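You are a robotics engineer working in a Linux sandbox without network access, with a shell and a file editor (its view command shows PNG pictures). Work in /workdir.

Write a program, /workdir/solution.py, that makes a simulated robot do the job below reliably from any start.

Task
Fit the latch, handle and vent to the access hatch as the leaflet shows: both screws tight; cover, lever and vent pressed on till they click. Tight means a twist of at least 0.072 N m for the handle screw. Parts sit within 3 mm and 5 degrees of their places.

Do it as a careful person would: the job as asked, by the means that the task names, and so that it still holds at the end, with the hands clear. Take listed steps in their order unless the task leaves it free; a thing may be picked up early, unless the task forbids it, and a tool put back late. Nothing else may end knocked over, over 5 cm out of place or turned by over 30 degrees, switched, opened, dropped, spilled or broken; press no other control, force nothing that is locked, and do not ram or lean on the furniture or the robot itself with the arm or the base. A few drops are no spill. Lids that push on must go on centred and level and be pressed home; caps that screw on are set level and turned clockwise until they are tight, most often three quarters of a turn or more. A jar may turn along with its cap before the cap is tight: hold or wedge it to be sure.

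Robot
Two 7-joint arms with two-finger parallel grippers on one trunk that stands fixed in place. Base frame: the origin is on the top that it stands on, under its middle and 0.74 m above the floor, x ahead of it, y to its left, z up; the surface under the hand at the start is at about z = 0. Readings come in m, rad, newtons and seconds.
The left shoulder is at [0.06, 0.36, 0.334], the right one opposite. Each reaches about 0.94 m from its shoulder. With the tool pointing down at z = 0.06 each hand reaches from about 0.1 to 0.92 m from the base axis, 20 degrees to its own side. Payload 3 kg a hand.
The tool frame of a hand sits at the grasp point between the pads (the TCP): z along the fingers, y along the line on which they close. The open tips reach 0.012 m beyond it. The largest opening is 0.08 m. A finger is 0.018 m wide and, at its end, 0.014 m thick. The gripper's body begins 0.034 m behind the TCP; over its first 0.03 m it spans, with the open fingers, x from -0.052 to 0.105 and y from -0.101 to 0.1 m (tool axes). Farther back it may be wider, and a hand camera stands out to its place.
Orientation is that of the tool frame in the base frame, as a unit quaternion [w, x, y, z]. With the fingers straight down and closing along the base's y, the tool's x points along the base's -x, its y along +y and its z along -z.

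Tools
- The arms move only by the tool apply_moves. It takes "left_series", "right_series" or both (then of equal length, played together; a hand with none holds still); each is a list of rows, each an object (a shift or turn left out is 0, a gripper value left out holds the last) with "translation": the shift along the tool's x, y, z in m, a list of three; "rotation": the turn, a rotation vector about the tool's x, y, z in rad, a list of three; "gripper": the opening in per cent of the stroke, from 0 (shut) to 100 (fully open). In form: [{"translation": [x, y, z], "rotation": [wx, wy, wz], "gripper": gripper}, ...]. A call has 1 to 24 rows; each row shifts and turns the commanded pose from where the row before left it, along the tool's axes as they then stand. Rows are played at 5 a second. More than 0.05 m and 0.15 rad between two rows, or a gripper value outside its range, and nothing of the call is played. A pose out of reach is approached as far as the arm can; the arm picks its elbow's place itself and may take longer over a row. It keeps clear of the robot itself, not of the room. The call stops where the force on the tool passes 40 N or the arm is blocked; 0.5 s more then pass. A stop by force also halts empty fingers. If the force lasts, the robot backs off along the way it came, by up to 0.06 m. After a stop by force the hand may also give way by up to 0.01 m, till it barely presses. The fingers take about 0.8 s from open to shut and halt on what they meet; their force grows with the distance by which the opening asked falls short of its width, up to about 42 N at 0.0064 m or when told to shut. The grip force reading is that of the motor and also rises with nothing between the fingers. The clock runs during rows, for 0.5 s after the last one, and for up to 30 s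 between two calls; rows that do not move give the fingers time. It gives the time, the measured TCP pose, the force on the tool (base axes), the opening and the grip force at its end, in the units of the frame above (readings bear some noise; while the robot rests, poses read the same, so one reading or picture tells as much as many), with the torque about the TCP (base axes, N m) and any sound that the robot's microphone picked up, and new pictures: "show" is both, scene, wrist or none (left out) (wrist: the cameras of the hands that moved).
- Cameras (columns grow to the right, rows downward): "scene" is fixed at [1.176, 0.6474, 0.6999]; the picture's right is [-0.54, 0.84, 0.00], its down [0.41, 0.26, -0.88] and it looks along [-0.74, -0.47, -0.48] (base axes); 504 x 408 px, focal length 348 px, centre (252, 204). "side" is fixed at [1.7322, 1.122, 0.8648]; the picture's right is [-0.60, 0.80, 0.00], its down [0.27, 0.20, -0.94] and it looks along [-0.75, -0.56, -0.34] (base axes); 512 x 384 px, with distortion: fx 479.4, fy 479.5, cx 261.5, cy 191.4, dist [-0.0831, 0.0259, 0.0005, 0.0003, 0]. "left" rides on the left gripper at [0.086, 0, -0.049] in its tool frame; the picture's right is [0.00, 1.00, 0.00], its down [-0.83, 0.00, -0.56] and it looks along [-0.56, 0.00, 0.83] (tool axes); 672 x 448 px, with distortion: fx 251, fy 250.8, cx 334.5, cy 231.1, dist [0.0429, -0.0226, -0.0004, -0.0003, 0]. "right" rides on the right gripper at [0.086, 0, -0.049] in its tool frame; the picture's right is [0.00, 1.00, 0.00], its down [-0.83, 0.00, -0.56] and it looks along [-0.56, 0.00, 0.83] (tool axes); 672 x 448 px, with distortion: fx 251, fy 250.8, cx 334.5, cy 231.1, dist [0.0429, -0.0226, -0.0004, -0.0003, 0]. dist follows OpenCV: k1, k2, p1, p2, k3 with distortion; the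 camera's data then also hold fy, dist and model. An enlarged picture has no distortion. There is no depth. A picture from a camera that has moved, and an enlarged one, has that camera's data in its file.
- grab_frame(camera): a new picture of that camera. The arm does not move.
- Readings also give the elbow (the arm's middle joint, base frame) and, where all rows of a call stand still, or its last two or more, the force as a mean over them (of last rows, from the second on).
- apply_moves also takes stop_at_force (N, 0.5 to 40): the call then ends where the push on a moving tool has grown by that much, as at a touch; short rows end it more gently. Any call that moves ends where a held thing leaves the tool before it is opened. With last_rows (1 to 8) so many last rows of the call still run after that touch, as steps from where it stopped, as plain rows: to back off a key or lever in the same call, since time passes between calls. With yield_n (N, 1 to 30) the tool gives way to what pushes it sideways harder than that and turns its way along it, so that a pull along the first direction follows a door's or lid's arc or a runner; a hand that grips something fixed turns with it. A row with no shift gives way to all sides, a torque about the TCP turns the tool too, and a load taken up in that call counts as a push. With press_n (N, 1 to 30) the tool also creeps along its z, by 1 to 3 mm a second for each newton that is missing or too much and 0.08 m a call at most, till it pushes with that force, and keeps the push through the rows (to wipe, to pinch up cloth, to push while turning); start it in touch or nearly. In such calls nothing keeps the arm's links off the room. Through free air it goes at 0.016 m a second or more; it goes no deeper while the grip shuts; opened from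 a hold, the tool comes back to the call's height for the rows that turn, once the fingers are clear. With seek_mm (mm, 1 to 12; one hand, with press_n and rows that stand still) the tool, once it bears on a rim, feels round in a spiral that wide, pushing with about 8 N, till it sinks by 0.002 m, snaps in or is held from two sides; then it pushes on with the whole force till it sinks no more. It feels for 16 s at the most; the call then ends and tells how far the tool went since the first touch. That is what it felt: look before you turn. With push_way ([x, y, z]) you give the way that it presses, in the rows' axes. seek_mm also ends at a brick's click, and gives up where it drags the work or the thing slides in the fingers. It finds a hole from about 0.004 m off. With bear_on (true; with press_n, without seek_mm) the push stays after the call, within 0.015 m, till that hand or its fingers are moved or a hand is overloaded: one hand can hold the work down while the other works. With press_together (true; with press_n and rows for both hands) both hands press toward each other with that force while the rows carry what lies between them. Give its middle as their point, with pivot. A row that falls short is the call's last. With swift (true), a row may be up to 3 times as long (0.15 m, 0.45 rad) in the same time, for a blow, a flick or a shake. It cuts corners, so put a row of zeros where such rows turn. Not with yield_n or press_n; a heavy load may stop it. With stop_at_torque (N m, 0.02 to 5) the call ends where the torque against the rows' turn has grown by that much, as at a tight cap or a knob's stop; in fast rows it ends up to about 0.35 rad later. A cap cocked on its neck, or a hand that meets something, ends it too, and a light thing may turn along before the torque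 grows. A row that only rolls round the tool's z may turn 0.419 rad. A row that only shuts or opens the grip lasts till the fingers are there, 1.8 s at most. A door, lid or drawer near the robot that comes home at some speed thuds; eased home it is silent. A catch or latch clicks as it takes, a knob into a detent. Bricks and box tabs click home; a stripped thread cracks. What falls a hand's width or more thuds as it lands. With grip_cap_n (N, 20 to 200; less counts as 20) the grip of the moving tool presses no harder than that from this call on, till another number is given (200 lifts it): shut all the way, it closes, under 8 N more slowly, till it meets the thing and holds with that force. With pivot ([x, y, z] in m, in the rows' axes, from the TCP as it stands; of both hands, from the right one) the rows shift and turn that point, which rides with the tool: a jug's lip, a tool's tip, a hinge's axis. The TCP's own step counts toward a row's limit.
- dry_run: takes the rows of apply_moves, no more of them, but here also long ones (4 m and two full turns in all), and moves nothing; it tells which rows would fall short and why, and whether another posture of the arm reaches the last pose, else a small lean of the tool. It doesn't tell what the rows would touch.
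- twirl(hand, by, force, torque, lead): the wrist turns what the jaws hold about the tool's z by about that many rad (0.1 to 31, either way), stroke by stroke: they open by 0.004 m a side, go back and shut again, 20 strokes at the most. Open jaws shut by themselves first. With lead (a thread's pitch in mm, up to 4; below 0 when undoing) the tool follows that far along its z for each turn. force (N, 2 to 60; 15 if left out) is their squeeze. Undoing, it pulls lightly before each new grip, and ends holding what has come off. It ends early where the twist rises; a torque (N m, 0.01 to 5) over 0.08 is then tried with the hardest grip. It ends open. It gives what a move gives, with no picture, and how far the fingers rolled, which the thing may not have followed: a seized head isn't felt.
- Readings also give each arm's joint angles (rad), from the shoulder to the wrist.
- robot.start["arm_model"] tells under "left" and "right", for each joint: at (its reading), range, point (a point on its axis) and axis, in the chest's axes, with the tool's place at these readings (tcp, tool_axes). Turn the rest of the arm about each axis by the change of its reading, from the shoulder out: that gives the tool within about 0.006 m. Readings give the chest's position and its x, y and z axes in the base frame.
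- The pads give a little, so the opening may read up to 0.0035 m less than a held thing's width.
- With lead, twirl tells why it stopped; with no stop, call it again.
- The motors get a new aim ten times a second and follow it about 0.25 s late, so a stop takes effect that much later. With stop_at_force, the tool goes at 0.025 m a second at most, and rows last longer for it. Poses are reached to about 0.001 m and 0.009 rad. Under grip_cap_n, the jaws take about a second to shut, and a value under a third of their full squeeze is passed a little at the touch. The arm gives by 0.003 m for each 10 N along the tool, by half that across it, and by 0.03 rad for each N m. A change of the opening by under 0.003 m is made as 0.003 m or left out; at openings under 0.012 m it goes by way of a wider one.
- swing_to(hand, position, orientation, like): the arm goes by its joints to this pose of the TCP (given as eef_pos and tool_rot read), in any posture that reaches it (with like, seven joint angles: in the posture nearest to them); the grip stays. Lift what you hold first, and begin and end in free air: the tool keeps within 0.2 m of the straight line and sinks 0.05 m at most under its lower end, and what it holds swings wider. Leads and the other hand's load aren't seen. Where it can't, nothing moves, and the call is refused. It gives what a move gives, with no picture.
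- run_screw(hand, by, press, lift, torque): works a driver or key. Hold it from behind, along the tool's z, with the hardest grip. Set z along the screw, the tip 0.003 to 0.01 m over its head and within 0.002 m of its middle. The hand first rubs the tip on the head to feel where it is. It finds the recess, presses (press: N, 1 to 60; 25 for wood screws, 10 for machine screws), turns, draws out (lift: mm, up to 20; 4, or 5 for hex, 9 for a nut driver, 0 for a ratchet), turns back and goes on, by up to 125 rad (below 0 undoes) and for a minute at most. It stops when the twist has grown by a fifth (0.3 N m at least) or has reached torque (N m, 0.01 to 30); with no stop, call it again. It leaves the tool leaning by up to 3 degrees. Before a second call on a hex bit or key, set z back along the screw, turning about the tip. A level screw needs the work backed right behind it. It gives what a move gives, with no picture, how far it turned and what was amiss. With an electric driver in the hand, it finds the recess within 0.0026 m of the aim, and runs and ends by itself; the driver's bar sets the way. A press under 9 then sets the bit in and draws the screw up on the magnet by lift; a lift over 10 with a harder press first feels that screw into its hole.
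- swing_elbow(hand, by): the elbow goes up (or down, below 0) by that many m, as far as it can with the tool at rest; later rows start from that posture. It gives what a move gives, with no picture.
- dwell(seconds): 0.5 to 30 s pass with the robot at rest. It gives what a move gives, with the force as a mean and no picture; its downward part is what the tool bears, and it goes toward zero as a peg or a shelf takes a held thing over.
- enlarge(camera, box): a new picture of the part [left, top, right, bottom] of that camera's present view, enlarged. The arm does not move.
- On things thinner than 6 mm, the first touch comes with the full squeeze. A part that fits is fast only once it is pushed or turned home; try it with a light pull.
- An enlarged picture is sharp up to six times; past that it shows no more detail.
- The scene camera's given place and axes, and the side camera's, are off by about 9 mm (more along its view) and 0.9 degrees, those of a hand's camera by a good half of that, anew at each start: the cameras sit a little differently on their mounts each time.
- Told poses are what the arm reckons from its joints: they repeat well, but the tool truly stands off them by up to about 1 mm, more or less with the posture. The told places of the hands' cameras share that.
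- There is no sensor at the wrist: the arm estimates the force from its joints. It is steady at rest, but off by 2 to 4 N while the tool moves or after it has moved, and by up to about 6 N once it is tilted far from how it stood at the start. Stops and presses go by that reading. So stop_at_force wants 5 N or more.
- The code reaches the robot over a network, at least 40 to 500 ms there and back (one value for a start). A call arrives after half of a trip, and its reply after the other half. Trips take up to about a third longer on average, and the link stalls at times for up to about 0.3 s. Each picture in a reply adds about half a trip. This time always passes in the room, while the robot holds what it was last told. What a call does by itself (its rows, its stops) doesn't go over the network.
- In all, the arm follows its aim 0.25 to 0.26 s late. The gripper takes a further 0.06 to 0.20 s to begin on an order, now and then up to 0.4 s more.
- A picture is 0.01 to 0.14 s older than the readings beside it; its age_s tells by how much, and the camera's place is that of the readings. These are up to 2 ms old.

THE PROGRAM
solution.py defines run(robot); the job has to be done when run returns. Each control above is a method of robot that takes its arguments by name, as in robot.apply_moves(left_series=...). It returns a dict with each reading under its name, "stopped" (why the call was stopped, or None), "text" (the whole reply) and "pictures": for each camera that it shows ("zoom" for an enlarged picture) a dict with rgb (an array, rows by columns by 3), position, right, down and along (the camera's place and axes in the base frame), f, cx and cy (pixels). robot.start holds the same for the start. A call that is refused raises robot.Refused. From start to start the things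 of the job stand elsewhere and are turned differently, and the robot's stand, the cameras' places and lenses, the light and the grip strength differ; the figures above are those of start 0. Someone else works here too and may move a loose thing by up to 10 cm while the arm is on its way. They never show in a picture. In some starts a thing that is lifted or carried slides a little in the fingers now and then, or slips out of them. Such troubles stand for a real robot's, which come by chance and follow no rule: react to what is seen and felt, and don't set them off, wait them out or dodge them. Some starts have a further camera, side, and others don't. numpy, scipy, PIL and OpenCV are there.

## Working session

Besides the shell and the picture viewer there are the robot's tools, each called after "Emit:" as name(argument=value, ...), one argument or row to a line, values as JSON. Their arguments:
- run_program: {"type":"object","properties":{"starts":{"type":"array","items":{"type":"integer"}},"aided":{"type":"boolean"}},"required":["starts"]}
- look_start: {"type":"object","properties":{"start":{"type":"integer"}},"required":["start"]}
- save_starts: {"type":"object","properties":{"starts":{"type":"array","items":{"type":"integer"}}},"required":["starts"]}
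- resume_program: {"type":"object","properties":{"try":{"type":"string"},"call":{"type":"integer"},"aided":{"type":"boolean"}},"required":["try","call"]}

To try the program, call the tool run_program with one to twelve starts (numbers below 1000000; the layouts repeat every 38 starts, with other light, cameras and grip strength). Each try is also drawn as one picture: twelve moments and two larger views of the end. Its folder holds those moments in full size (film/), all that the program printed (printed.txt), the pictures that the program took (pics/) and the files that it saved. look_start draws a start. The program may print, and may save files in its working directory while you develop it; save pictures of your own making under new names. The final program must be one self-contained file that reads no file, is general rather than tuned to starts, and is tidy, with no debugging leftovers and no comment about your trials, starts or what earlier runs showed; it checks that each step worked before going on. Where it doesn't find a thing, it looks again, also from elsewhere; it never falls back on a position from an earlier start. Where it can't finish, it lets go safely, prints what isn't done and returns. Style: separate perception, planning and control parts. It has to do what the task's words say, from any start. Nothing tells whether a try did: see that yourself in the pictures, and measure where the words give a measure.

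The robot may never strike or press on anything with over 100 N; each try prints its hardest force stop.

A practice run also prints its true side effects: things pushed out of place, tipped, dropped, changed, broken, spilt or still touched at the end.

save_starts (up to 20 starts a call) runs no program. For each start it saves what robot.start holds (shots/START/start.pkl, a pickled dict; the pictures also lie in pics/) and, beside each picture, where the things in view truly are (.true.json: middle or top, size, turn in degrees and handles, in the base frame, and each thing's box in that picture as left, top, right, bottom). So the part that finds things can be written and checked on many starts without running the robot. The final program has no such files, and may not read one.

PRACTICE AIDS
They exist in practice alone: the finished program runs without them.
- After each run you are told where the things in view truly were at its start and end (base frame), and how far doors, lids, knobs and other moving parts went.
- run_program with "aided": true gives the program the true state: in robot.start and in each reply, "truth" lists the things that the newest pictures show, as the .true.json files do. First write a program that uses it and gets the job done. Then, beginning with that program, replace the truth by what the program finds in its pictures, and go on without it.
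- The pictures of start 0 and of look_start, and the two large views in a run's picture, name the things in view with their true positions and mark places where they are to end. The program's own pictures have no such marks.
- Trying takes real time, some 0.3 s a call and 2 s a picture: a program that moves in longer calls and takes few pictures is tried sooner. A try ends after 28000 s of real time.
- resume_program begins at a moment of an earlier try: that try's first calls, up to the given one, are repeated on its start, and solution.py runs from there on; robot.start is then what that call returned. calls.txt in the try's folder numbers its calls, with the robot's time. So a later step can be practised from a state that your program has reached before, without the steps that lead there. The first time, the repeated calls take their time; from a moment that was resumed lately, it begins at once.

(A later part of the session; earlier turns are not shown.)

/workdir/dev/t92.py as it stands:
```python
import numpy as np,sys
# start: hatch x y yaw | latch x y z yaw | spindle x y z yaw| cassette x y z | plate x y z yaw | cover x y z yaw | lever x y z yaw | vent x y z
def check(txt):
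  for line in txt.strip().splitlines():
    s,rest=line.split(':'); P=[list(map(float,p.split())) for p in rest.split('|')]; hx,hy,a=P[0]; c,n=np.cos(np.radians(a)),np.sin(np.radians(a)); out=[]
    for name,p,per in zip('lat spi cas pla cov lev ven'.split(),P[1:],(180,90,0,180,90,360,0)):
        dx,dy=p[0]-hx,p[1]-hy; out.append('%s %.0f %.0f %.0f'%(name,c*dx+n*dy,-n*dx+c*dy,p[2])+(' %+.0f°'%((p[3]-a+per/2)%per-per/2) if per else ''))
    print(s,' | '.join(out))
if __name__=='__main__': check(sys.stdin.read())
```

View /workdir/runs/057_start438/film.png

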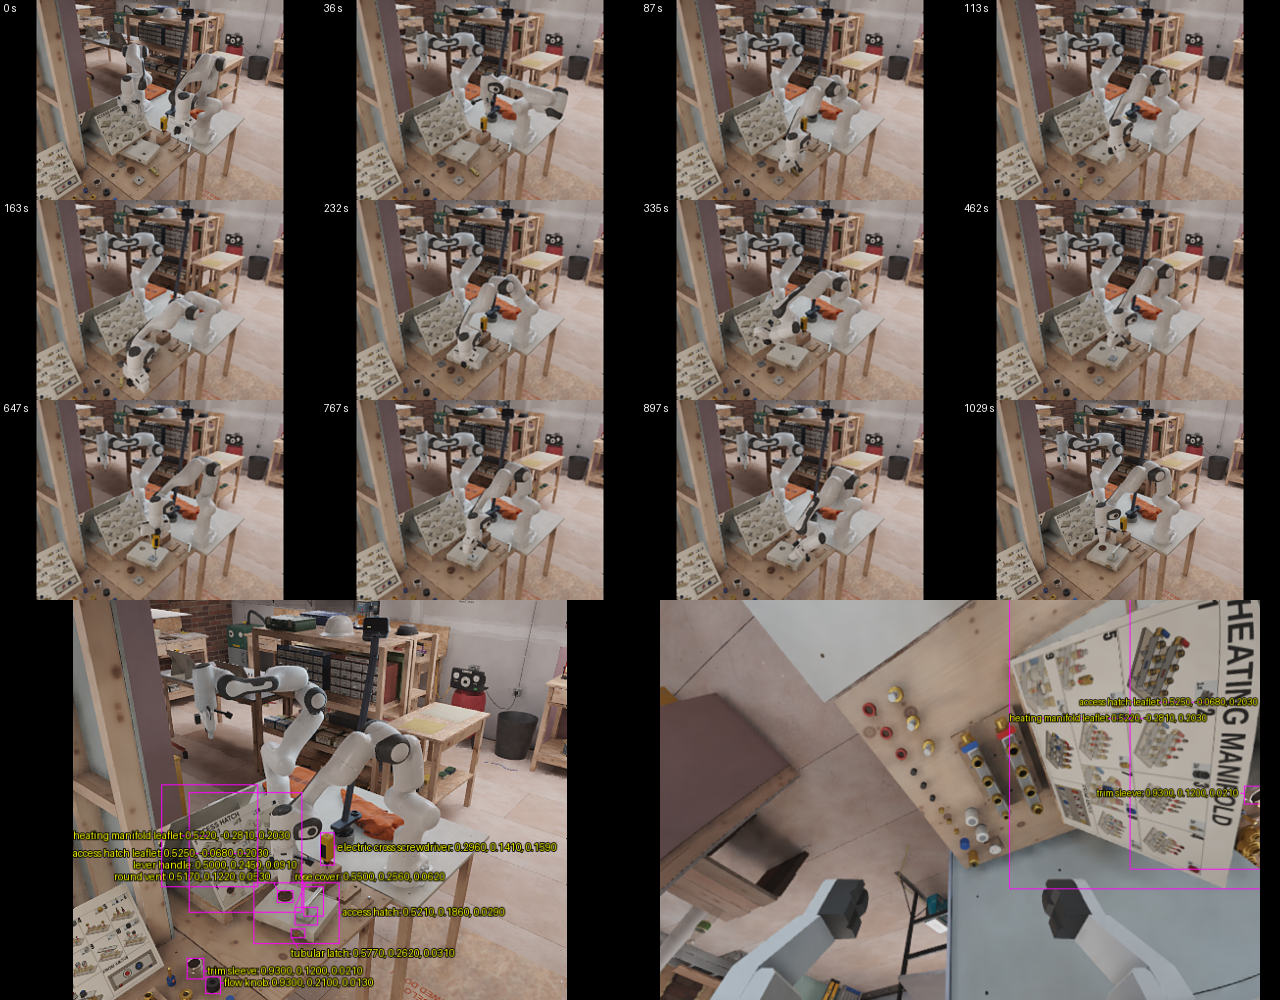

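Emit:
run_program(
  starts=[439,440,441,442,443,444,445],
)

```text
start 439: the program ran to its end; ended at 1195 s after 553 calls; force stops 0; side effects: none; picture: runs/058_start439/film.png
truly, at the start (base frame, m): access hatch middle [0.483, 0.109, 0.029], turned 177.0 degrees; tubular latch middle [0.513, 0.259, 0.009], turned -90.0 degrees; square spindle middle [0.211, 0.212, 0.04], turned 180.0 degrees; spring cassette middle [0.409, 0.267, 0.005], turned 118.0 degrees; inner rose plate middle [0.714, 0.142, 0.005], turned -23.0 degrees; handle screw middle [0.356, 0.33, 0.003], turned -155.0 degrees; handle screw middle [0.53, 0.315, 0.003], turned 21.0 degrees; rose cover middle [0.7, 0.247, 0.008], turned 173.0 degrees; lever handle middle [0.199, 0.166, 0.01], turned 175.0 degrees; round vent middle [0.797, 0.231, 0.011], turned -61.0 degrees; access hatch leaflet middle [0.478, -0.118, 0.203], turned 179.0 degrees; electric cross screwdriver middle [0.243, 0.091, 0.159], turned 180.0 degrees; heating manifold leaflet middle [0.472, -0.331, 0.203], turned 0.0 degrees
truly, at the end (base frame, m): access hatch middle [0.482, 0.108, 0.029], turned 177.0 degrees; tubular latch middle [0.424, 0.179, 0.031], turned 177.0 degrees; square spindle middle [0.423, 0.153, 0.054], turned -3.0 degrees; spring cassette middle [0.422, 0.153, 0.045], turned 83.0 degrees; inner rose plate middle [0.422, 0.153, 0.056], turned -3.0 degrees; rose cover middle [0.422, 0.154, 0.062], turned 177.0 degrees; lever handle middle [0.42, 0.103, 0.091], turned 177.0 degrees; round vent middle [0.544, 0.088, 0.053], turned -79.0 degrees; access hatch leaflet middle [0.478, -0.118, 0.203], turned 179.0 degrees; electric cross screwdriver middle [0.241,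 0.089, 0.159], turned 180.0 degrees; trim sleeve middle [0.88, 0.07, 0.021], turned 180.0 degrees; flow knob middle [0.88, 0.16, 0.013], turned 180.0 degrees; knob insert middle [0.88, 0.24, 0.008], turned 180.0 degrees; heating manifold leaflet middle [0.472, -0.331, 0.203], turned 0.0 degrees; diverter cartridge middle [0.955, 0.051, 0.034], turned 180.0 degrees; retaining nut middle [0.955, 0.125, 0.007], turned 180.0 degrees
truly, parts that move: way bar (green end pushed in: it drives in; red: o slides from -5 (shut) to 5 (open) mm: 5 at the start, 5 to 5 on the way, 5 at the end; electric cross screwdriver shaft turns from 0 (shut) to 360 (open) degrees: -0 at the start, -4601.1 to -0 on the way, -4601.1 at the end
Trouble while trying to fit the spindle: the fingers met something on their way to the spindle.
Trouble while trying to fit the spindle: the fingers met something on their way to the spindle.
Done.

start 440: the program ran to its end; ended at 1202 s after 626 calls; force stops 0; side effects: none; picture: runs/058_start440/film.png
truly, at the start (base frame, m): access hatch middle [0.549, 0.153, 0.029], turned 177.0 degrees; tubular latch middle [0.673, 0.341, 0.009], turned 78.0 degrees; square spindle middle [0.261, 0.262, 0.04], turned 180.0 degrees; spring cassette middle [0.523, 0.325, 0.005], turned 61.0 degrees; inner rose plate middle [0.764, 0.116, 0.005], turned 85.0 degrees; handle screw middle [0.505, 0.285, 0.003], turned 64.0 degrees; rose cover middle [0.445, 0.36, 0.008], turned -155.0 degrees; lever handle middle [0.197, 0.186, 0.01], turned -157.0 degrees; round vent middle [0.776, 0.232, 0.011], turned -8.0 degrees; access hatch leaflet middle [0.528, -0.064, 0.203], turned 180.0 degrees; heating manifold leaflet middle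 [0.522, -0.281, 0.203], turned 0.0 degrees; electric cross screwdriver middle [0.293, 0.141, 0.159], turned 180.0 degrees; way bar (green end pushed in: it drives in; red: o middle [0.293, 0.146, 0.108], slid to 0.005 (shut -0.005, open 0.005)
truly, at the end (base frame, m): access hatch middle [0.55, 0.153, 0.029], turned 177.0 degrees; tubular latch middle [0.491, 0.227, 0.031], turned 178.0 degrees; square spindle middle [0.49, 0.2, 0.054], turned -4.0 degrees; spring cassette middle [0.49, 0.2, 0.045], turned 45.0 degrees; inner rose plate middle [0.491, 0.199, 0.056], turned 177.0 degrees; rose cover middle [0.49, 0.199, 0.062], turned 177.0 degrees; lever handle middle [0.488, 0.148, 0.091], turned 177.0 degrees; round vent middle [0.611, 0.133, 0.053], turned -8.0 degrees; electric cross screwdriver middle [0.291, 0.141, 0.159], turned -180.0 degrees; way bar (green end pushed in: it drives in; red: o middle [0.292, 0.146, 0.108], slid to 0.005 (shut -0.005, open 0.005); electric cross screwdriver shaft middle [0.293, 0.141, 0.055], turned to -4570.2 degrees (shut 0.0, open 360.0); access hatch leaflet middle [0.528, -0.064, 0.203], turned 180.0 degrees
truly, parts that move: way bar (green end pushed in: it drives in; red: o slides from -5 (shut) to 5 (open) mm: 5 at the start, 5 to 5 on the way, 5 at the end; electric cross screwdriver shaft turns from 0 (shut) to 360 (open) degrees: -0 at the start, -4570.2 to -0 on the way, -4570.2 at the end
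Trouble while trying to fit the latch: the latch is 1.0 mm beside its seat, 1.7 mm out of it and 1 degrees askew.
Trouble while trying to fit the second screw: the hand can't get at the second screw.
Trouble while trying to fit the lever: the hand can't get at the lever.
Trouble while trying to fit the vent: the vent is not where it was.
Done.

start 441: the program ran to its end; ended at 1259 s after 616 calls; force stops 0; side effects: none; picture: runs/058_start441/film.png
truly, at the start (base frame, m): access hatch middle [0.506, 0.084, 0.029], turned 10.0 degrees; tubular latch middle [0.628, 0.258, 0.009], turned -86.0 degrees; square spindle middle [0.261, 0.212, 0.04], turned 180.0 degrees; spring cassette middle [0.664, 0.327, 0.005], turned 166.0 degrees; inner rose plate middle [0.721, 0.076, 0.005], turned 135.0 degrees; handle screw middle [0.546, 0.222, 0.003], turned 61.0 degrees; handle screw middle [0.405, 0.249, 0.003], turned -172.0 degrees; rose cover middle [0.47, 0.276, 0.008], turned 29.0 degrees; lever handle middle [0.253, 0.285, 0.018], turned -109.0 degrees; round vent middle [0.769, 0.19, 0.011], turned -126.0 degrees; access hatch leaflet middle [0.528, -0.114, 0.203], turned 180.0 degrees; electric cross screwdriver middle [0.293, 0.091, 0.159], turned 180.0 degrees; heating manifold leaflet middle [0.522, -0.331, 0.203], turned 0.0 degrees
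truly, at the end (base frame, m): access hatch middle [0.546, 0.155, 0.029], turned 53.0 degrees; tubular latch middle [0.64, 0.162, 0.031], turned 53.0 degrees; square spindle middle [0.619, 0.179, 0.054], turned 144.0 degrees; spring cassette middle [0.618, 0.179, 0.045], turned 146.0 degrees; inner rose plate middle [0.617, 0.179, 0.056], turned 53.0 degrees; rose cover middle [0.617, 0.179, 0.062], turned -36.0 degrees; lever handle middle [0.576, 0.209, 0.091], turned 54.0 degrees; round vent middle [0.494, 0.116, 0.053], turned -132.0 degrees; electric cross screwdriver middle [0.29, 0.092, 0.159], turned -180.0 degrees; access hatch leaflet middle [0.528, -0.114, 0.203], turned 180.0 degrees; heating manifold leaflet middle [0.522, -0.331, 0.203], turned 0.0 degrees
truly, parts that move: way bar (green end pushed in: it drives in; red: o slides from -5 (shut) to 5 (open) mm: 5 at the start, 5 to 5 on the way, 5 at the end; electric cross screwdriver shaft turns from 0 (shut) to 360 (open) degrees: -0 at the start, -4654.1 to -0 on the way, -4654.1 at the end
Trouble while trying to fit the latch: the fingers missed the first screw.
Done.

start 442: the program ran to its end; ended at 977 s after 567 calls; force stops 0; side effects: none; picture: runs/058_start442/film.png
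truly, at the start (base frame, m): access hatch middle [0.544, 0.105, 0.029], turned -178.0 degrees; tubular latch middle [0.535, 0.266, 0.009], turned -94.0 degrees; square spindle middle [0.261, 0.212, 0.04], turned 180.0 degrees; spring cassette middle [0.614, 0.326, 0.005], turned -43.0 degrees; inner rose plate middle [0.799, 0.207, 0.005], turned 98.0 degrees; handle screw middle [0.362, 0.17, 0.003], turned -138.0 degrees; rose cover middle [0.739, 0.307, 0.008], turned -49.0 degrees; lever handle middle [0.365, 0.27, 0.01], turned 172.0 degrees; round vent middle [0.771, 0.008, 0.011], turned 56.0 degrees; access hatch leaflet middle [0.528, -0.114, 0.203], turned 180.0 degrees; electric cross screwdriver middle [0.293, 0.091, 0.159], turned 180.0 degrees; heating manifold leaflet middle [0.522, -0.331, 0.203], turned 0.0 degrees
truly, at the end (base frame, m): access hatch middle [0.526, 0.102, 0.029], turned -178.0 degrees; tubular latch middle [0.462, 0.169, 0.031], turned -178.0 degrees; square spindle middle [0.463, 0.143, 0.054], turned -177.0 degrees; spring cassette middle [0.463, 0.143, 0.045], turned -86.0 degrees; inner rose plate middle [0.463, 0.143, 0.056], turned 2.0 degrees; rose cover middle [0.462, 0.142, 0.062], turned -88.0 degrees; lever handle middle [0.465, 0.091, 0.091], turned -177.0 degrees; round vent middle [0.589, 0.087, 0.053], turned 13.0 degrees; access hatch leaflet middle [0.528, -0.114, 0.203], turned 180.0 degrees; electric cross screwdriver middle [0.292, 0.091, 0.159], turned -180.0 degrees; trim sleeve middle [0.93, 0.07, 0.021], turned 180.0 degrees; flow knob middle [0.93, 0.16, 0.013], turned 180.0 degrees; knob insert middle [0.93, 0.24, 0.008], turned 180.0 degrees; heating manifold leaflet middle [0.522, -0.331, 0.203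], turned 0.0 degrees; diverter cartridge middle [1.005, 0.051, 0.034], turned 180.0 degrees; retaining nut middle [1.005, 0.125, 0.007], turned 180.0 degrees
truly, parts that move: way bar (green end pushed in: it drives in; red: o slides from -5 (shut) to 5 (open) mm: 5 at the start, 5 to 5 on the way, 5 at the end; electric cross screwdriver shaft turns from 0 (shut) to 360 (open) degrees: -0 at the start, -4642.7 to -0 on the way, -4642.7 at the end
Trouble while trying to fit the latch: the fingers missed the latch.
Trouble while trying to fit the rose plate: the plate slipped out of the fingers.
Done.

start 443: the program ran to its end; ended at 2233 s after 1216 calls; force stops 0; side effects: none; picture: runs/058_start443/film.png
truly, at the start (base frame, m): access hatch middle [0.528, 0.11, 0.029], turned -180.0 degrees; tubular latch middle [0.511, 0.276, 0.009], turned -178.0 degrees; square spindle middle [0.261, 0.212, 0.04], turned 180.0 degrees; spring cassette middle [0.59, 0.317, 0.005], turned -68.0 degrees; inner rose plate middle [0.754, 0.109, 0.005], turned -26.0 degrees; handle screw middle [0.31, 0.159, 0.003], turned 99.0 degrees; rose cover middle [0.702, 0.269, 0.008], turned 1.0 degrees; lever handle middle [0.351, 0.302, 0.024], turned -90.0 degrees; round vent middle [0.817, 0.281, 0.011], turned 43.0 degrees; access hatch leaflet middle [0.528, -0.114, 0.203], turned 180.0 degrees; electric cross screwdriver middle [0.293, 0.091, 0.159], turned 180.0 degrees; way bar (green end pushed in: it drives in; red: o middle [0.293, 0.096, 0.108], slid to 0.005 (shut -0.005, open 0.005); heating manifold leaflet middle [0.522, -0.331, 0.203], turned 0.0 degrees
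truly, at the end (base frame, m): access hatch middle [0.553, 0.11, 0.029], turned -180.0 degrees; tubular latch middle [0.49, 0.179, 0.031], turned -180.0 degrees; square spindle middle [0.49, 0.153, 0.054], turned -84.0 degrees; spring cassette middle [0.49, 0.154, 0.045], turned -120.0 degrees; inner rose plate middle [0.491, 0.153, 0.057], turned 0.0 degrees; handle screw middle [0.51, 0.153, 0.057], turned 113.0 degrees; handle screw middle [0.471, 0.152, 0.057], turned -109.0 degrees; rose cover middle [0.702, 0.269, 0.008], turned 1.0 degrees; lever handle middle [0.351, 0.302, 0.024], turned -90.0 degrees; round vent middle [0.817, 0.281, 0.011], turned 43.0 degrees; electric cross screwdriver middle [0.291, 0.09, 0.159], turned 180.0 degrees; access hatch leaflet middle [0.528, -0.114, 0.203], turned -180.0 degrees; heating manifold leaflet middle [0.522, -0.331, 0.203], turned 0.0 degrees; flow knob middle [0.93, 0.16, 0.013], turned 180.0 degrees; knob insert middle [0.93, 0.24, 0.008], turned -180.0 degrees; trim sleeve middle [0.93, 0.07, 0.021], turned -180.0 degrees
truly, parts that move: way bar (green end pushed in: it drives in; red: o slides from -5 (shut) to 5 (open) mm: 5 at the start, 5 to 5 on the way, 5 at the end; electric cross screwdriver shaft turns from 0 (shut) to 360 (open) degrees: -0 at the start, -729 to -0 on the way, -729 at the end
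Trouble while trying to fit the first screw: the fingers met something on their way to the first screw.
Trouble while trying to fit the first screw: the hand can't get at the first screw.
Trouble while trying to fit the second screw: the fingers missed the second screw.
Trouble while trying to fit the second screw: the hand can't get at the second screw.
Trouble while trying to fit the second screw: the hand can't get at the second screw.
Trouble while trying to fit the second screw: the hand can't get at the second screw.
Trouble while trying to fit the second screw: the hand can't get at the second screw.
Trouble while trying to fit the second screw: the fingers met something on their way to the second screw.
Trouble while trying to fit the second screw: the hand can't get at the second screw.
Trouble while trying to fit the second screw: the hand can't get at the second screw.
Trouble while trying to fit the second screw: the hand can't get at the second screw.
Trouble while trying to fit the second screw: the second screw could not be got into the right grip.
Trouble while trying to fit the second screw: the second screw is not at its seat.
Trouble while trying to fit the second screw: the fingers met something on their way to the second screw.
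Trouble while trying to fit the second screw: the second screw is 2.4 mm beside its seat, 4.8 mm out of it and 4 degrees askew.
Trouble while trying to fit the second screw: the second screw is 1.2 mm beside its seat, 4.9 mm out of it and 8 degrees askew.
Trouble while trying to fit the second screw: the second screw is 1.8 mm beside its seat, 4.7 mm out of it and 11 degrees askew.
Trouble while trying to fit the second screw: the second screw is 0.6 mm beside its seat, 4.8 mm out of it and 9 degrees askew.
Trouble while trying to fit the second screw: the second screw is 0.3 mm beside its seat, 5.1 mm out of it and 9 degrees askew.
Trouble while trying to fit the second screw: the second screw is 1.4 mm beside its seat, 4.7 mm out of it and 8 degrees askew.
Not done: fit the second screw, tighten the screws, fit the rose cover, fit the lever, fit the vent.

start 444: the program ran to its end; ended at 2067 s after 1131 calls; force stops 0; side effects: none; picture: runs/058_start444/film.png
truly, at the start (base frame, m): access hatch middle [0.549, 0.111, 0.029], turned -179.0 degrees; tubular latch middle [0.474, 0.32, 0.009], turned -146.0 degrees; square spindle middle [0.261, 0.212, 0.04], turned 180.0 degrees; spring cassette middle [0.816, 0.333, 0.005], turned -106.0 degrees; inner rose plate middle [0.736, 0.166, 0.005], turned 89.0 degrees; handle screw middle [0.577, 0.299, 0.003], turned 67.0 degrees; handle screw middle [0.375, 0.125, 0.003], turned 91.0 degrees; rose cover middle [0.653, 0.276, 0.008], turned 172.0 degrees; lever handle middle [0.283, 0.252, 0.012], turned -95.0 degrees; round vent middle [0.779, 0.261, 0.011], turned -169.0 degrees; access hatch leaflet middle [0.528, -0.114, 0.203], turned 180.0 degrees; electric cross screwdriver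 middle [0.293, 0.091, 0.159], turned 180.0 degrees; heating manifold leaflet middle [0.522, -0.331, 0.203], turned 0.0 degrees
truly, at the end (base frame, m): access hatch middle [0.614, 0.102, 0.029], turned 180.0 degrees; tubular latch middle [0.552, 0.172, 0.031], turned -180.0 degrees; square spindle middle [0.553, 0.146, 0.054], turned 180.0 degrees; spring cassette middle [0.553, 0.146, 0.045], turned -117.0 degrees; inner rose plate middle [0.551, 0.144, 0.056], turned 0.0 degrees; handle screw middle [0.533, 0.145, 0.052], turned 110.0 degrees; handle screw middle [0.572, 0.144, 0.052], turned -127.0 degrees; rose cover middle [0.653, 0.276, 0.008], turned 172.0 degrees; lever handle middle [0.283, 0.252, 0.012], turned -95.0 degrees; round vent middle [0.779, 0.261, 0.011], turned -169.0 degrees; access hatch leaflet middle [0.533, -0.114, 0.203], turned 180.0 degrees; electric cross screwdriver middle [0.291, 0.089, 0.159], turned 180.0 degrees; flow knob middle [0.93, 0.16, 0.013], turned 180.0 degrees; trim sleeve middle [0.93, 0.07, 0.021], turned 180.0 degrees; knob insert middle [0.93, 0.24, 0.008], turned 180.0 degrees
truly, parts that move: way bar (green end pushed in: it drives in; red: o slides from -5 (shut) to 5 (open) mm: 5 at the start, 5 to 5 on the way, 5 at the end; electric cross screwdriver shaft turns from 0 (shut) to 360 (open) degrees: -0 at the start, -4612.7 to -0 on the way, -4612.7 at the end
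Trouble while trying to tighten the screws: a screw is not tight.
Trouble while trying to tighten the screws: the screw slipped out of the fingers.
Trouble while trying to tighten the screws: the screw slipped out of the fingers.
Trouble while trying to tighten the screws: a screw is not tight.
Trouble while trying to tighten the screws: the fingers missed the first screw.
Trouble while trying to tighten the screws: the screw slipped out of the fingers.
Trouble while trying to tighten the screws: the screw slipped out of the fingers.
Trouble while trying to tighten the screws: the screw slipped out of the fingers.
Trouble while trying to tighten the screws: the screw slipped out of the fingers.
Trouble while trying to tighten the screws: the screw slipped out of the fingers.
Trouble while trying to tighten the screws: the screw slipped out of the fingers.
Trouble while trying to tighten the screws: the screw slipped out of the fingers.
Trouble while trying to tighten the screws: the hand can't get at the first screw.
Trouble while trying to tighten the screws: the hand can't get at the first screw.
Trouble while trying to tighten the screws: the first screw was not found.
Trouble while trying to tighten the screws: the screw slipped out of the fingers.
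Trouble while trying to tighten the screws: the screw slipped out of the fingers.
Trouble while trying to tighten the screws: the screw slipped out of the fingers.
Not done: tighten the screws, fit the rose cover, fit the lever, fit the vent.

start 445: the program ran to its end; ended at 1069 s after 502 calls; force stops 0; side effects: none; picture: runs/058_start445/film.png
truly, at the start (base frame, m): access hatch middle [0.549, 0.124, 0.029], turned 180.0 degrees; tubular latch middle [0.595, 0.292, 0.009], turned 137.0 degrees; square spindle middle [0.261, 0.212, 0.04], turned 180.0 degrees; spring cassette middle [0.833, 0.213, 0.005], turned -80.0 degrees; inner rose plate middle [0.783, 0.024, 0.005], turned -171.0 degrees; handle screw middle [0.427, 0.275, 0.003], turned -165.0 degrees; handle screw middle [0.23, 0.267, 0.003], turned 173.0 degrees; rose cover middle [0.744, 0.185, 0.008], turned -51.0 degrees; lever handle middle [0.346, 0.233, 0.015], turned 0.0 degrees; round vent middle [0.771, 0.294, 0.011], turned -84.0 degrees; access hatch leaflet middle [0.519, -0.114, 0.203], turned 179.0 degrees; electric cross screwdriver middle [0.293, 0.091, 0.159], turned 180.0 degrees; heating manifold leaflet middle [0.522, -0.331, 0.203], turned 0.0 degrees; way bar (green end pushed in: it drives in; red: o middle [0.293, 0.096, 0.108], slid to 0.005 (shut -0.005, open 0.005); electric cross screwdriver shaft middle [0.293, 0.09, 0.055], turned to -0.0 degrees (shut 0.0, open 360.0)
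truly, at the end (base frame, m): access hatch middle [0.548, 0.124, 0.029], turned -180.0 degrees; tubular latch middle [0.486, 0.192, 0.031], turned -180.0 degrees; square spindle middle [0.487, 0.166, 0.054], turned -178.0 degrees; spring cassette middle [0.487, 0.166, 0.045], turned -81.0 degrees; inner rose plate middle [0.486, 0.166, 0.056], turned -180.0 degrees; rose cover middle [0.486, 0.166, 0.062], turned -89.0 degrees; lever handle middle [0.488, 0.115, 0.091], turned -178.0 degrees; round vent middle [0.61, 0.106, 0.053], turned -101.0 degrees; access hatch leaflet middle [0.519, -0.114, 0.203], turned 179.0 degrees; electric cross screwdriver middle [0.292, 0.091, 0.159], turned 180.0 degrees; trim sleeve middle [0.93, 0.07, 0.021], turned 180.0 degrees; flow knob middle [0.93, 0.16, 0.013], turned 180.0 degrees; knob insert middle [0.93, 0.24, 0.008], turned 180.0 degrees; diverter cartridge middle [1.005, 0.051, 0.034], turned 180.0 degrees; retaining nut middle [1.005, 0.125, 0.007], turned 180.0 degrees; heating manifold leaflet middle [0.522, -0.331, 0.203], turned 0.0 degrees
truly, parts that move: way bar (green end pushed in: it drives in; red: o slides from -5 (shut) to 5 (open) mm: 5 at the start, 5 to 5 on the way, 5 at the end; electric cross screwdriver shaft turns from 0 (shut) to 360 (open) degrees: -0 at the start, -4627.7 to -0 on the way, -4627.7 at the end
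Trouble while trying to fit the cassette: the cassette is 0.8 mm beside its seat, 6.9 mm out of it and 15 degrees askew.
Trouble while trying to fit the rose cover: the cover slipped out of the fingers.
Done.
```

```bash
cd /workdir && cmp solution.py /tmp/solution_v4.py && cat > /tmp/in58.txt <<'EOF'
439:482 108 177|424 179 31 177|423 153 54 -3|422 153 45|422 153 56 -3|422 154 62 177|420 103 91 177|544 88 53
440:550 153 177|491 227 31 178|490 200 54 -4|490 200 45|491 199 56 177|490 199 62 177|488 148 91 177|611 133 53
441:546 155 53|640 162 31 53|619 179 54 144|618 179 45|617 179 56 53|617 179 62 -36|576 209 91 54|494 116 53
442:526 102 -178|462 169 31 -178|463 143 54 -177|463 143 45|463 143 56 2|462 142 62 -88|465 91 91 -177|589 87 53
445:548 124 -180|486 192 31 -180|487 166 54 -178|487 166 45|486 166 56 -180|486 166 62 -89|488 115 91 -178|610 106 53
EOF
python3 dev/t92.py < /tmp/in58.txt; grep -n "run_screw" runs/058_start444/calls.txt runs/058_start443/calls.txt | cut -c1-400; ls runs/058_start444/pics | wc -l; ls runs/058_start444/pics | head; sed -n 1,5p runs/058_start444/calls.txt | cut -c1-300
```

```text
439 lat 62 -68 31 +0° | spi 61 -42 54 +0° | cas 62 -42 45 | pla 62 -42 56 +0° | cov 62 -43 62 +0° | lev 62 8 91 +0° | ven -63 17 53
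440 lat 63 -71 31 +1° | spi 62 -44 54 -1° | cas 62 -44 45 | pla 61 -43 56 +0° | cov 62 -43 62 +0° | lev 62 8 91 +0° | ven -62 17 53
441 lat 62 -71 31 +0° | spi 63 -44 54 +1° | cas 62 -43 45 | pla 62 -42 56 +0° | cov 62 -42 62 +1° | lev 61 9 91 +1° | ven -62 18 53
442 lat 62 -69 31 +0° | spi 62 -43 54 +1° | cas 62 -43 45 | pla 62 -43 56 +0° | cov 63 -42 62 +0° | lev 61 9 91 +1° | ven -62 17 53
445 lat 62 -68 31 +0° | spi 61 -42 54 +2° | cas 61 -42 45 | pla 62 -42 56 +0° | cov 62 -42 62 +1° | lev 60 9 91 +2° | ven -62 18 53
runs/058_start444/calls.txt:367:367 654.5 s run_screw
runs/058_start444/calls.txt:382:382 694.8 s run_screw
runs/058_start444/calls.txt:516:516 932.8 s run_screw
892
000_left.json
000_left.png
000_right.json
000_right.png
000_scene.json
000_scene.png
000_side.json
000_side.png
004_left.json
004_left.png
1 1.4 s apply_moves
2 2.8 s apply_moves
3 4.9 s swing_to
4 5.1 s grab_frame
5 9.1 s swing_to
```

```bash
cd /workdir && cat src/h_sight.py
```

```text
# ======================================================================================
# Control: looking
# ======================================================================================

def look_for_bench(hands):
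    """Raises both hands, looks across the bench from there, and gives its rough pose."""
    for hand in hands:
        hand.glide(frame((*hand.pose[:2, 3], 0.46), hand.pose[:3, :3]), step=45 * MM, force=None)
    found = [(0.0, None)]
    for aside in (0, 25 * DEG, -25 * DEG, 55 * DEG, -55 * DEG):
        for hand in hands:
            place = place_of(plan_rest(hand))
            yaw = math.atan2(-place[1], 0.5 - place[0]) - aside * np.sign(place[1])
            hand.go(frame(place, downward(yaw, 5 * DEG)))
            picture = hand.wide_picture()
            found += [find_bench(picture, near) for _, near in sorted(yellow_places(picture), key=lambda b: -b[0])[:3]]
        score, bench = max(found, key=lambda item: item[0])
        if aside and score > 0.14:
            return bench
    raise Trouble("the bench with the driver was not found")


def level_points(pose, xs, ys, z):
    return apply(pose, [(x, y, z) for x in xs for y in ys])


def lie_over(pose, x, y, places):
    return is_inside(False, np.array([x, y, 1]), apply(inverse(pose), places))


class Sight:
    """Moves the camera of a hand about and keeps the world up to date with what it shows."""

    PATCH = np.array([[-0.2, -0.11], [0.59, 0.31]])
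    TILES = ((-0.06, 0.18), (0.19, 0.18), (0.44, 0.18), (0.44, -0.01), (0.19, -0.01), (-0.06, -0.01))
    # The merit of a fit that is believed where a thing is expected, and of one that ends a search.
    SURE, PLAIN = 0.55, 0.7

    def __init__(self, hand):
        self.hand, self.world = hand, hand.world
        self.is_calibrated = False

    def views(self, points, distance, slant, count=1, earlier=(), without=(), margin=12 * MM, azimuth=None):
        """Pictures of the points from so many sides."""
        pictures = []
        self.hand.open_wide()
        for _ in range(count):
            eyes = [place_of(picture.pose) for picture in (*earlier, *pictures)]
            self.hand.go_to_any(plan_views(self.hand, points, distance, slant, eyes, azimuth, without))
            pictures.append(self.hand.zoom(points, margin))
        return pictures

    def match(self, thing, pictures, poses, pose_spread, reach, restarts=0, pivot=None):
        shape = PLATE_IN_RECESS if thing.kind is PLATE and thing.fitted else thing.kind.shape
        return best_fit(pictures, shape, poses, pose_spread, reach, self.world.solids([thing]), restarts, pivot)

    # The whole bench

    def tile_view(self, x, y, earlier):
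        """A picture of one tile of the bench. A later one makes a point of what the earlier ones missed."""
        points = level_points(self.world.bench, x + np.linspace(-0.125, 0.125, 9), y + np.linspace(-0.095, 0.095, 7),
                              4 * MM)
        fixed = self.world.solids(self.world.parts)
        points = points[Solids(fixed + SURROUNDINGS.placed(self.world.bench)).distances(points).min(-1) > 0]
        if len(points) < 4:
            return []
        missed = [points[hidden(points, place_of(picture.pose), fixed)] for picture in earlier]
        try:
            return self.views(np.vstack([points] + 3 * missed), 0.33, (20 if earlier else 12) * DEG, 1, earlier)
        except Unreachable:
            return []

    def scan(self, earlier=None):
        """One more picture of each tile, added to its earlier ones."""
        return [before + self.tile_view(*tile, before) for tile, before in zip(self.TILES, earlier or [[]] * 6)]

    def survey(self):
        """Finds the hatch, the error of the camera's mount, the exact place of the holders, and the parts."""
        world, spindle = self.world, self.world.all_of(SPINDLE)[0]
        tiles = self.scan()
        world.hatch.pose = find_hatch(sum(tiles, []), world.bench, self.PATCH, world.shapes()).pose
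        tiles = self.scan(tiles)
        far = sum(tiles, [])
        self.calibrate(far)
        world.bench = refine_bench(far, world.bench, [(HATCH.shape, world.hatch.pose)]).pose
        world.driver.pose, spindle.pose = world.bench @ DRIVER_IN_HOLDER, world.bench @ SPINDLE_IN_HOLDER
        world.is_surveyed = True
        self.list_parts(far)

    def list_parts(self, pictures):
        """Finds the parts whose places are not known, the plainest first."""
        order = (VENT, COVER, PLATE, LATCH, CASSETTE, LEVER, SPINDLE, SCREW)
        for part in sorted((part for part in self.world.parts if part.pose is None), key=lambda p: order.index(p.kind)):
            fits = self.candidates(part, pictures, self.PATCH, False)
            part.pose = fits[0].pose if fits and fits[0].merit > 0.4 else None

    def review(self):
        """Looks over the whole bench again, for things that are no longer where they were."""
        pictures = sum(self.scan(self.scan()), [])
        for part in self.world.loose():
            fit = self.match(part, pictures, [part.pose], LYING_SPREAD, 3 * MM)
            if fit.score < 0.35 and part.kind is not SPINDLE:
                part.pose = None
        self.list_parts(pictures)

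    # The hatch

    def hatch_views(self, count):
        top = level_points(self.world.hatch.pose, (-0.125, 0.125), (-0.095, 0.095), HATCH_TOP)
        return self.views(top, 0.3 if self.hand.load is None else 0.2, 20 * DEG, count, margin=0.06)

    def calibrate(self, far=()):
        """Finds the error of the camera's mount, by the hatch as it is seen from afar and from close by."""
        world, pose = self.world, self.world.hatch.pose
        riders = [solid for part in world.riders() for solid in part.kind.shape.placed(part.pose)]
        detail = (level_points(pose @ VENT_AXIS, (-0.03, 0.065), (-0.075, 0.03), HATCH_TOP) if riders
                  else level_points(pose @ SPINDLE_AXIS, (-0.035, 0.035), (-0.035, 0.057), HATCH_TOP))
        fit = fit_mount(far or self.hatch_views(5), self.views(detail, 0.16, 35 * DEG, 3),
                        self.hand.mount, pose, riders)
        if fit.score < 0.6:
            raise Trouble("the hatch was not found")
        world.move_hatch(fit.pose)
        self.is_calibrated = True

    def locate_hatch(self):
        """Checks the hatch's pose from above, and searches for it where it has gone."""
        world, hatch, pictures = self.world, self.world.hatch, self.hatch_views(2)
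        fit = self.match(hatch, pictures, [hatch.pose], spread(4, 4, 0, 0, 0, 2), 6 * MM, 8)
        for attempt in range(3):
            if fit.score > 0.75:
                break
            pictures += sum(self.scan(), []) if attempt else []
            pose = find_hatch(pictures, world.bench, self.PATCH, world.shapes([hatch, *world.parts])).pose
            blockers = world.solids([hatch, *world.parts]) + [
                solid for part in world.riders()
                for solid in part.kind.shape.placed(pose @ inverse(hatch.pose) @ part.pose)]
            fit = best_fit(pictures, HATCH.shape, [pose, hatch.pose], spread(4, 4, 0, 0, 0, 2), 6 * MM, blockers, 6)
        if fit.score < 0.55:
            raise Trouble("the hatch was not found")
        world.move_hatch(fit.pose)

    def refit_hatch(self, pictures, near, anchor=None):
        """Corrects the hatch's pose by what close pictures show around a place, of it or of a part on it."""
        hatch = self.world.hatch
        anchor = anchor or hatch
        fit = self.match(anchor, pictures, [anchor.pose], spread(1.5, 1.5, 0, 0, 0, 0.3), 3 * MM, 6, frame(near))
        if fit.count > 20:
            if fit.score < 0.5:
                raise Trouble(f"the {anchor.name} is not where it was")
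            self.world.move_hatch(fit.pose @ inverse(anchor.pose) @ hatch.pose)

    # Loose parts

    def candidates(self, part, pictures, patch, thorough):
        world = self.world
        solids = Solids(world.solids([part]))

        def is_free(height):
            return lambda places: solids.distances(places + (height + 4 * MM) * EZ).min(-1) > 3 * MM

        def on_hatch(places):
            return lie_over(world.hatch.pose, 0.125, 0.095, places) & is_free(HATCH_TOP)(places)

        def by_plate(places):
            return lie_over(world.hatch.pose @ SPINDLE_AXIS, 0.042, 0.042, places)

        levels = [(0.0, (lambda places: np.ones(len(places), bool)) if part.kind is LEVER else is_free(0.0), True)]
        if part.taken_from is not None:
            levels.append((HATCH_TOP, on_hatch, True))
            levels += [(HATCH_TOP, on_hatch, False), (HATCH_TOP, by_plate, False)] * (part.kind is SCREW)
        return search_part(part.kind, pictures, world.bench, patch, world.shapes([part]), levels, thorough)

    def confirm(self, part, pose):
        """Looks closely at a place where the part may be, and gives the best fit there."""
        kind, part.pose = part.kind, pose
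        is_standing = kind is SPINDLE and abs(pose[2, 2]) > 0.9
        look = functools.partial(self.views, apply(pose, kind.corners), 0.14 + kind.radius, 28 * DEG, 2, without=[part])
        pictures = look()
        rests = [] if kind is LEVER or is_standing else resting_like(kind, pose)
        rests = [rest for rest in rests if has_room(self.world, part, rest)]
        fits = [self.match(part, pictures, rests, LYING_SPREAD, 4 * MM, 3)] if rests else []
        if kind is LEVER and is_on_spindle(self.world, pose):
            drooping = drooping_like(self.world, pose)
            fits = [self.match(part, pictures, [drooping], DROOPING_SPREAD, 3 * MM, 4, drooping)]
            fits[0].merit += 0.1
            if fits[0].merit < self.PLAIN:
                # It may hang askew, and only more pictures tell how.
                pictures, pose, fits = pictures + look(pictures), fits[0].pose, []
        if is_standing:
            fits = [self.match(part, pictures, [pose], STANDING_SPREAD, 4 * MM, 8)]
        if not fits or fits[0].merit < self.PLAIN:
            fits.append(self.match(part, pictures, leaning_like(pose), LEANING_SPREAD, 4 * MM, 2) if is_standing
                        else self.match(part, pictures, [pose], 0.6 * PROPPED_SPREAD, 4 * MM, 8))
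            fits[-1].merit -= 0.08 * bool(rests)
        part.pose = None
        for fit in fits if kind is SCREW else ():
            # Half hidden, a screw would fit the edge of almost anything.
            fit.merit *= min(1.0, 0.2 + fit.share)
        return max(fits, key=lambda fit: fit.merit)

    def search(self, part, pictures, patch):
        """Looks closely at the likeliest places that pictures of a patch show, and gives the fits there."""
        def promise(fit):
            middle = apply(fit.pose, part.kind.middle)
            return fit.merit - 0.15 * sum(np.linalg.norm(middle - place) < 12 * MM for place in part.searched)

        tried = []
        for thorough in (False, True):
            for fit in sorted(self.candidates(part, pictures, patch, thorough), key=promise)[:-4:-1]:
                if fit.merit > 0.35 and all(has_shifted(part.kind, fit.pose, pose, 6 * MM) for pose in tried):
                    tried.append(fit.pose)
                    part.searched.append(apply(fit.pose, part.kind.middle))
                    with contextlib.suppress(Unreachable):
                        yield self.confirm(part, fit.pose)
                    part.pose = None

    def locate(self, part):
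        """Finds a part: where it was, else around there, else anywhere on the bench.

        A screw that has been seen again and again without being got hold of may be a mere mark.
        After searches in vain, a fainter likeness is worth a try.
        """
        sure, best = self.SURE + 0.03 * (part.kind is SCREW) - 0.03 * min(part.vain_searches, 4), None
        part.sightings += 1
        if part.pose is not None:
            part.last_place = part.middle if part.last_place is None else part.last_place
            best = self.confirm(part, part.pose)
        elif part.taken_from is not None:
            with contextlib.suppress(Unreachable):
                best = self.confirm(part, part.taken_from)
            best, part.pose = best if best and best.merit > self.PLAIN else None, None
        if best is None or best.merit < (self.PLAIN if part.kind is SCREW and part.sightings > 2 else sure):
            for pictures, patch in self.ever_wider(part.last_place, best and best.pictures):
                for fit in self.search(part, pictures, patch):
                    best = fit if best is None or fit.merit > best.merit else best
                    if best.merit > self.PLAIN:
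                        break
                if best is not None and best.merit > (sure if patch is self.PATCH else self.PLAIN):
                    break
            else:
                part.vain_searches += 1
                raise Trouble(f"the {part.name} was not found")
        part.pose, part.last_place = best.pose, None

    def ever_wider(self, place, close_ups):
        """Pictures and the patches that they show: around the place if there is one, then of the whole bench."""
        def around(reach):
            middle = apply(inverse(self.world.bench), place)[:2]
            return np.clip([middle - reach, middle + reach], *self.PATCH)

        if close_ups:
            yield close_ups, around(0.05)
        if place is not None:
            points = level_points(self.world.bench, *np.linspace(*around(0.13), 6).T, 0.02)
            yield self.views(points, 0.3, 18 * DEG, 3), around(0.13)
        for _ in range(2):
            self.locate_hatch()
            yield sum(self.scan(self.scan()), []), self.PATCH

    def glance(self, thing, pose_spread, least=0.45):
        """Corrects a thing's pose by one picture from where the hand is. Tells False if it is seen to be gone."""
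        picture = self.hand.zoom(apply(thing.pose, thing.kind.corners), 8 * MM)
        fit = self.match(thing, [picture], [thing.pose], pose_spread, 3 * MM, 2)
        if abs(fit.state[2]) > 1.5 * MM:
            fit = self.match(thing, [picture], [thing.pose], pose_spread * (3, 3, 1, 1, 1, 1), 3 * MM, 2)
        if fit.share > 0.3 and fit.score > least:
            thing.pose = fit.pose
        return fit.share <= 0.3 or fit.score > least

    # What the hand holds

    def measure_load(self, thing, guesses=()):
        """Measures how a thing sits between the fingers."""
        hand, (kind, held) = self.hand, self.hand.load
        shown = [kind.corners] + [LEVER_NECK] * bool(kind is LEVER and holds_neck(inverse(held)))
        pictures = [hand.zoom(apply(hand.pose @ held, points), 10 * MM, is_of_load=True) for points in shown]
        poses = [hand.pose @ guess for guess in (held, *guesses)]
        if kind is SCREW:
            fit = fit_held_screw(pictures[0], poses, hand.pose[:3, 1], self.world.solids())
        else:
            doubt = NUDGED_SPREAD if guesses else HELD_SPREAD[kind]
            fit = self.match(thing, pictures, poses, doubt, 2.5 * MM, 4, hand.pose)
            sunk = self.match(thing, pictures, [moved(fit.pose, -EZ * depth * MM) for depth in range(3, 20, 3)],
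                              HELD_SPREAD[kind] * (1, 1, 2, 1, 2, 1), 2.5 * MM, 2, hand.pose)
            fit = sunk if sunk.score > fit.score + 0.035 else fit
            if fit.score < 0.7:
                slid = self.match(thing, pictures, poses, SLID_SPREAD, 6 * MM, 24, hand.pose)
                fit = slid if slid.score > fit.score + 0.1 else fit
        if fit.score < 0.4:
            raise Trouble(f"the {thing.name} does not sit in the fingers as it should")
        hand.load = kind, inverse(hand.pose) @ fit.pose

    # What has been fitted

    def inspect(self, part):
        """Looks at a part that was left at its seat. Gives its pose there, or None if it is not there."""
        world, kind = self.world, part.kind
        guess = world.hatch.pose @ part.seat.home if part.pose is None else part.pose
        home = seated_like(world, part, guess)
        points = apply(home, kind.corners)
        points = points[points[:, 2] > 0.05] if kind is not LATCH else points[kind.corners[:, 1] > 0.05]
        azimuths = [yaw_of(home) + turned * DEG for turned in (60, 120)] if kind is LATCH else [None, None]
        tall = world.all_of(SPINDLE) if kind is SCREW else []
        ignored = [thing for thing in (world.hatch, *world.riders())[kind is LATCH:] if thing not in tall]
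        pictures = []
        for azimuth in azimuths:
            pictures += self.views(points, 0.13 + kind.radius, (45 if kind is LATCH else 32) * DEG, 1, pictures,
                                   ignored, 25 * MM, azimuth)
        before, part.pose = part.pose, home
        try:
            self.refit_hatch(pictures, points.mean(0), world.hatch if kind is COVER else anchor_of(world, part))
        finally:
            home, part.pose = part.pose, before
        blockers = world.solids([part, world.hatch] if kind is CASSETTE else [part])
        fits = fits_at_seat(kind, pictures, home, guess, blockers)
        # What seems to lie deeper than home is the empty seat, which all parts but the lever resemble.
        fits = [fit for fit in fits if kind is LEVER or misfit(world, part, fit.pose)[1] > -2.2 * MM]
        return max(fits, key=lambda fit: fit.merit).pose if fits else None
```

```bash
cd /workdir && sed -n 380,450p runs/058_start444/calls.txt | awk '{printf "%s:%s ", $1, $4}'; echo; ls runs/058_start444/pics/*.png | awk -F/ '{print $4}' | awk -F_ '$1>=380 && $1<=440' | tr '\n' ' '; echo; cat dev/off.py; cat dev/t110.py
```

```text
380:enlarge 381:apply_moves 382:run_screw 383:apply_moves 384:swing_to 385:enlarge 386:swing_to 387:enlarge 388:enlarge 389:swing_to 390:enlarge 391:apply_moves 392:apply_moves 393:apply_moves 394:apply_moves 395:apply_moves 396:swing_to 397:enlarge 398:swing_to 399:enlarge 400:swing_to 401:enlarge 402:swing_to 403:enlarge 404:swing_to 405:enlarge 406:swing_to 407:swing_to 408:enlarge 409:swing_to 410:enlarge 411:swing_to 412:swing_to 413:enlarge 414:swing_to 415:enlarge 416:swing_to 417:enlarge 418:swing_to 419:enlarge 420:swing_to 421:enlarge 422:swing_to 423:swing_to 424:enlarge 425:apply_moves 426:apply_moves 427:apply_moves 428:apply_moves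 429:apply_moves 430:swing_to 431:enlarge 432:swing_to 433:enlarge 434:swing_to 435:enlarge 436:swing_to 437:enlarge 438:swing_to 439:enlarge 440:swing_to 441:enlarge 442:swing_to 443:enlarge 444:swing_to 445:enlarge 446:swing_to 447:enlarge 448:swing_to 449:enlarge 450:swing_to 
383_zoom.png 390_zoom.png 392_zoom.png 395_zoom.png 397_zoom.png 399_zoom.png 404_zoom.png 406_zoom.png 408_zoom.png 410_zoom.png 412_zoom.png 418_zoom.png 421_zoom.png 423_zoom.png 425_zoom.png 426_zoom.png 428_zoom.png 434_zoom.png 436_zoom.png 437_zoom.png 439_zoom.png 
import sys,glob,json,cv2,numpy as np
exec(''.join(open(f).read() for f in sorted(glob.glob('/workdir/src/*.py'))))
np.set_printoptions(precision=1,suppress=True,linewidth=170)
def loadpic(run,n,mount):
    f='/workdir/runs/%s/pics/%03d_zoom'%(run,n); c=json.load(open(f+'.json'))
    c['rgb']=cv2.imread(f+'.png')[...,::-1]; c['position']=np.array(c['position'])
    return Picture(c,mount)
def show(p,rel=np.eye(4)):
    q=inverse(rel)@p; e=Rotation.from_matrix(q[:3,:3]).as_euler('ZYX',degrees=True)
    return 'pos %s ypr %s'%(q[:3,3]*1e3,e)
def draw(pic,shape,pose,col=(0,255,0),im=None):
    im=pic.rgb[...,::-1].copy() if im is None else im
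    pts=visible_edges(shape,apply(inverse(pose),place_of(pic.pose)))[0]
    for u in pic.project(apply(pose,pts))[0]:
        if abs(u).max()<3000: cv2.circle(im,tuple(np.round(u).astype(int)),1,col,-1)
    return im
def sheet(ims,cols,sc=0.8):
    ims=[cv2.resize(i,None,fx=sc,fy=sc,interpolation=cv2.INTER_AREA) for i in ims]
    while len(ims)%cols: ims.append(0*ims[0])
    cv2.imwrite('/workdir/pics/m.png',np.vstack([np.hstack(ims[i:i+cols]) for i in range(0,len(ims),cols)]))
exec(open('/workdir/dev/off.py').read())
import pickle,os
R=sys.argv[1]
ns=sorted(int(f.split('/')[-1][:-10]) for f in glob.glob('/workdir/runs/%s/pics/*_zoom.json'%R))
fn='/tmp/mount_%s.npy'%R
if os.path.exists(fn): m=np.load(fn)
else:
    m=np.eye(4); P=[loadpic(R,k,m) for k in ns[:15]]
    e=EdgeMap(P[:12],np.eye(4),np.array([[0.1,-0.6],[1.0,0.7]]),4*MM)
    _,pose=e.search(HATCH.shape,np.eye(4),np.arange(180)*2*DEG,True,most=120)[0]
    h=max((Fit(P[:12],HATCH.shape,pose@turn(EZ,half),spread(8,8,0,0,0,3),r,[],mount_spread=MOUNT_SPREAD) for half in (0,math.pi) for r in (16*MM,30*MM)),key=lambda f:f.score)
    fit=fit_mount(P[:12],P[12:],m,h.pose,[]); np.save(fn,m)
hx,hy,hyaw=map(float,sys.argv[2:5])
H=flat(hx,hy,0,hyaw*DEG+np.pi)@shift(y=.0045)
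ims=[]
for n in map(int,sys.argv[5:]):
    n2=ns[ns.index(n)+1]
    a,b=loadpic(R,n,m),loadpic(R,n2,m); tool=a.told@inverse(Hand.TOLD_MOUNT)
    pl=best_fit([b],PLATE_IN_RECESS,[H@SEATS[3].home],spread(1.5,1.5,0,0,0,0.3),3*MM,SPINDLE.shape.placed(H@SEATS[1].home)+hand_shape(.008).placed(tool)[:9],6)
    g=[frame(place_of(tool)+tool[:3,2]*d*MM-2*MM*EZ) for d in (5,8)]
    f=fit_held_screw(a,g,tool[:3,1],[])
    held=inverse(tool)@f.pose
    tip=apply(f.pose,np.array([0,0,-.0221]))
    print(n,'plate %.2f'%pl.score,show(pl.pose,H@SEATS[3].home),'screw %.2f'%f.score,'head in tool',place_of(held)*1e3,'axis',(f.pose[:3,2]*57.3),'tip',apply(inverse(pl.pose),tip)*1e3+[0,0,52.5],'tcp z %.1f'%(tool[2,3]*1e3),'low %.1f'%(hand_solids(8).lowest([tool])[0]*1e3))
    ims+=[draw(a,SCREW.shape,f.pose),draw(b,PLATE_IN_RECESS,pl.pose)]
sheet(ims,4,0.5)
```

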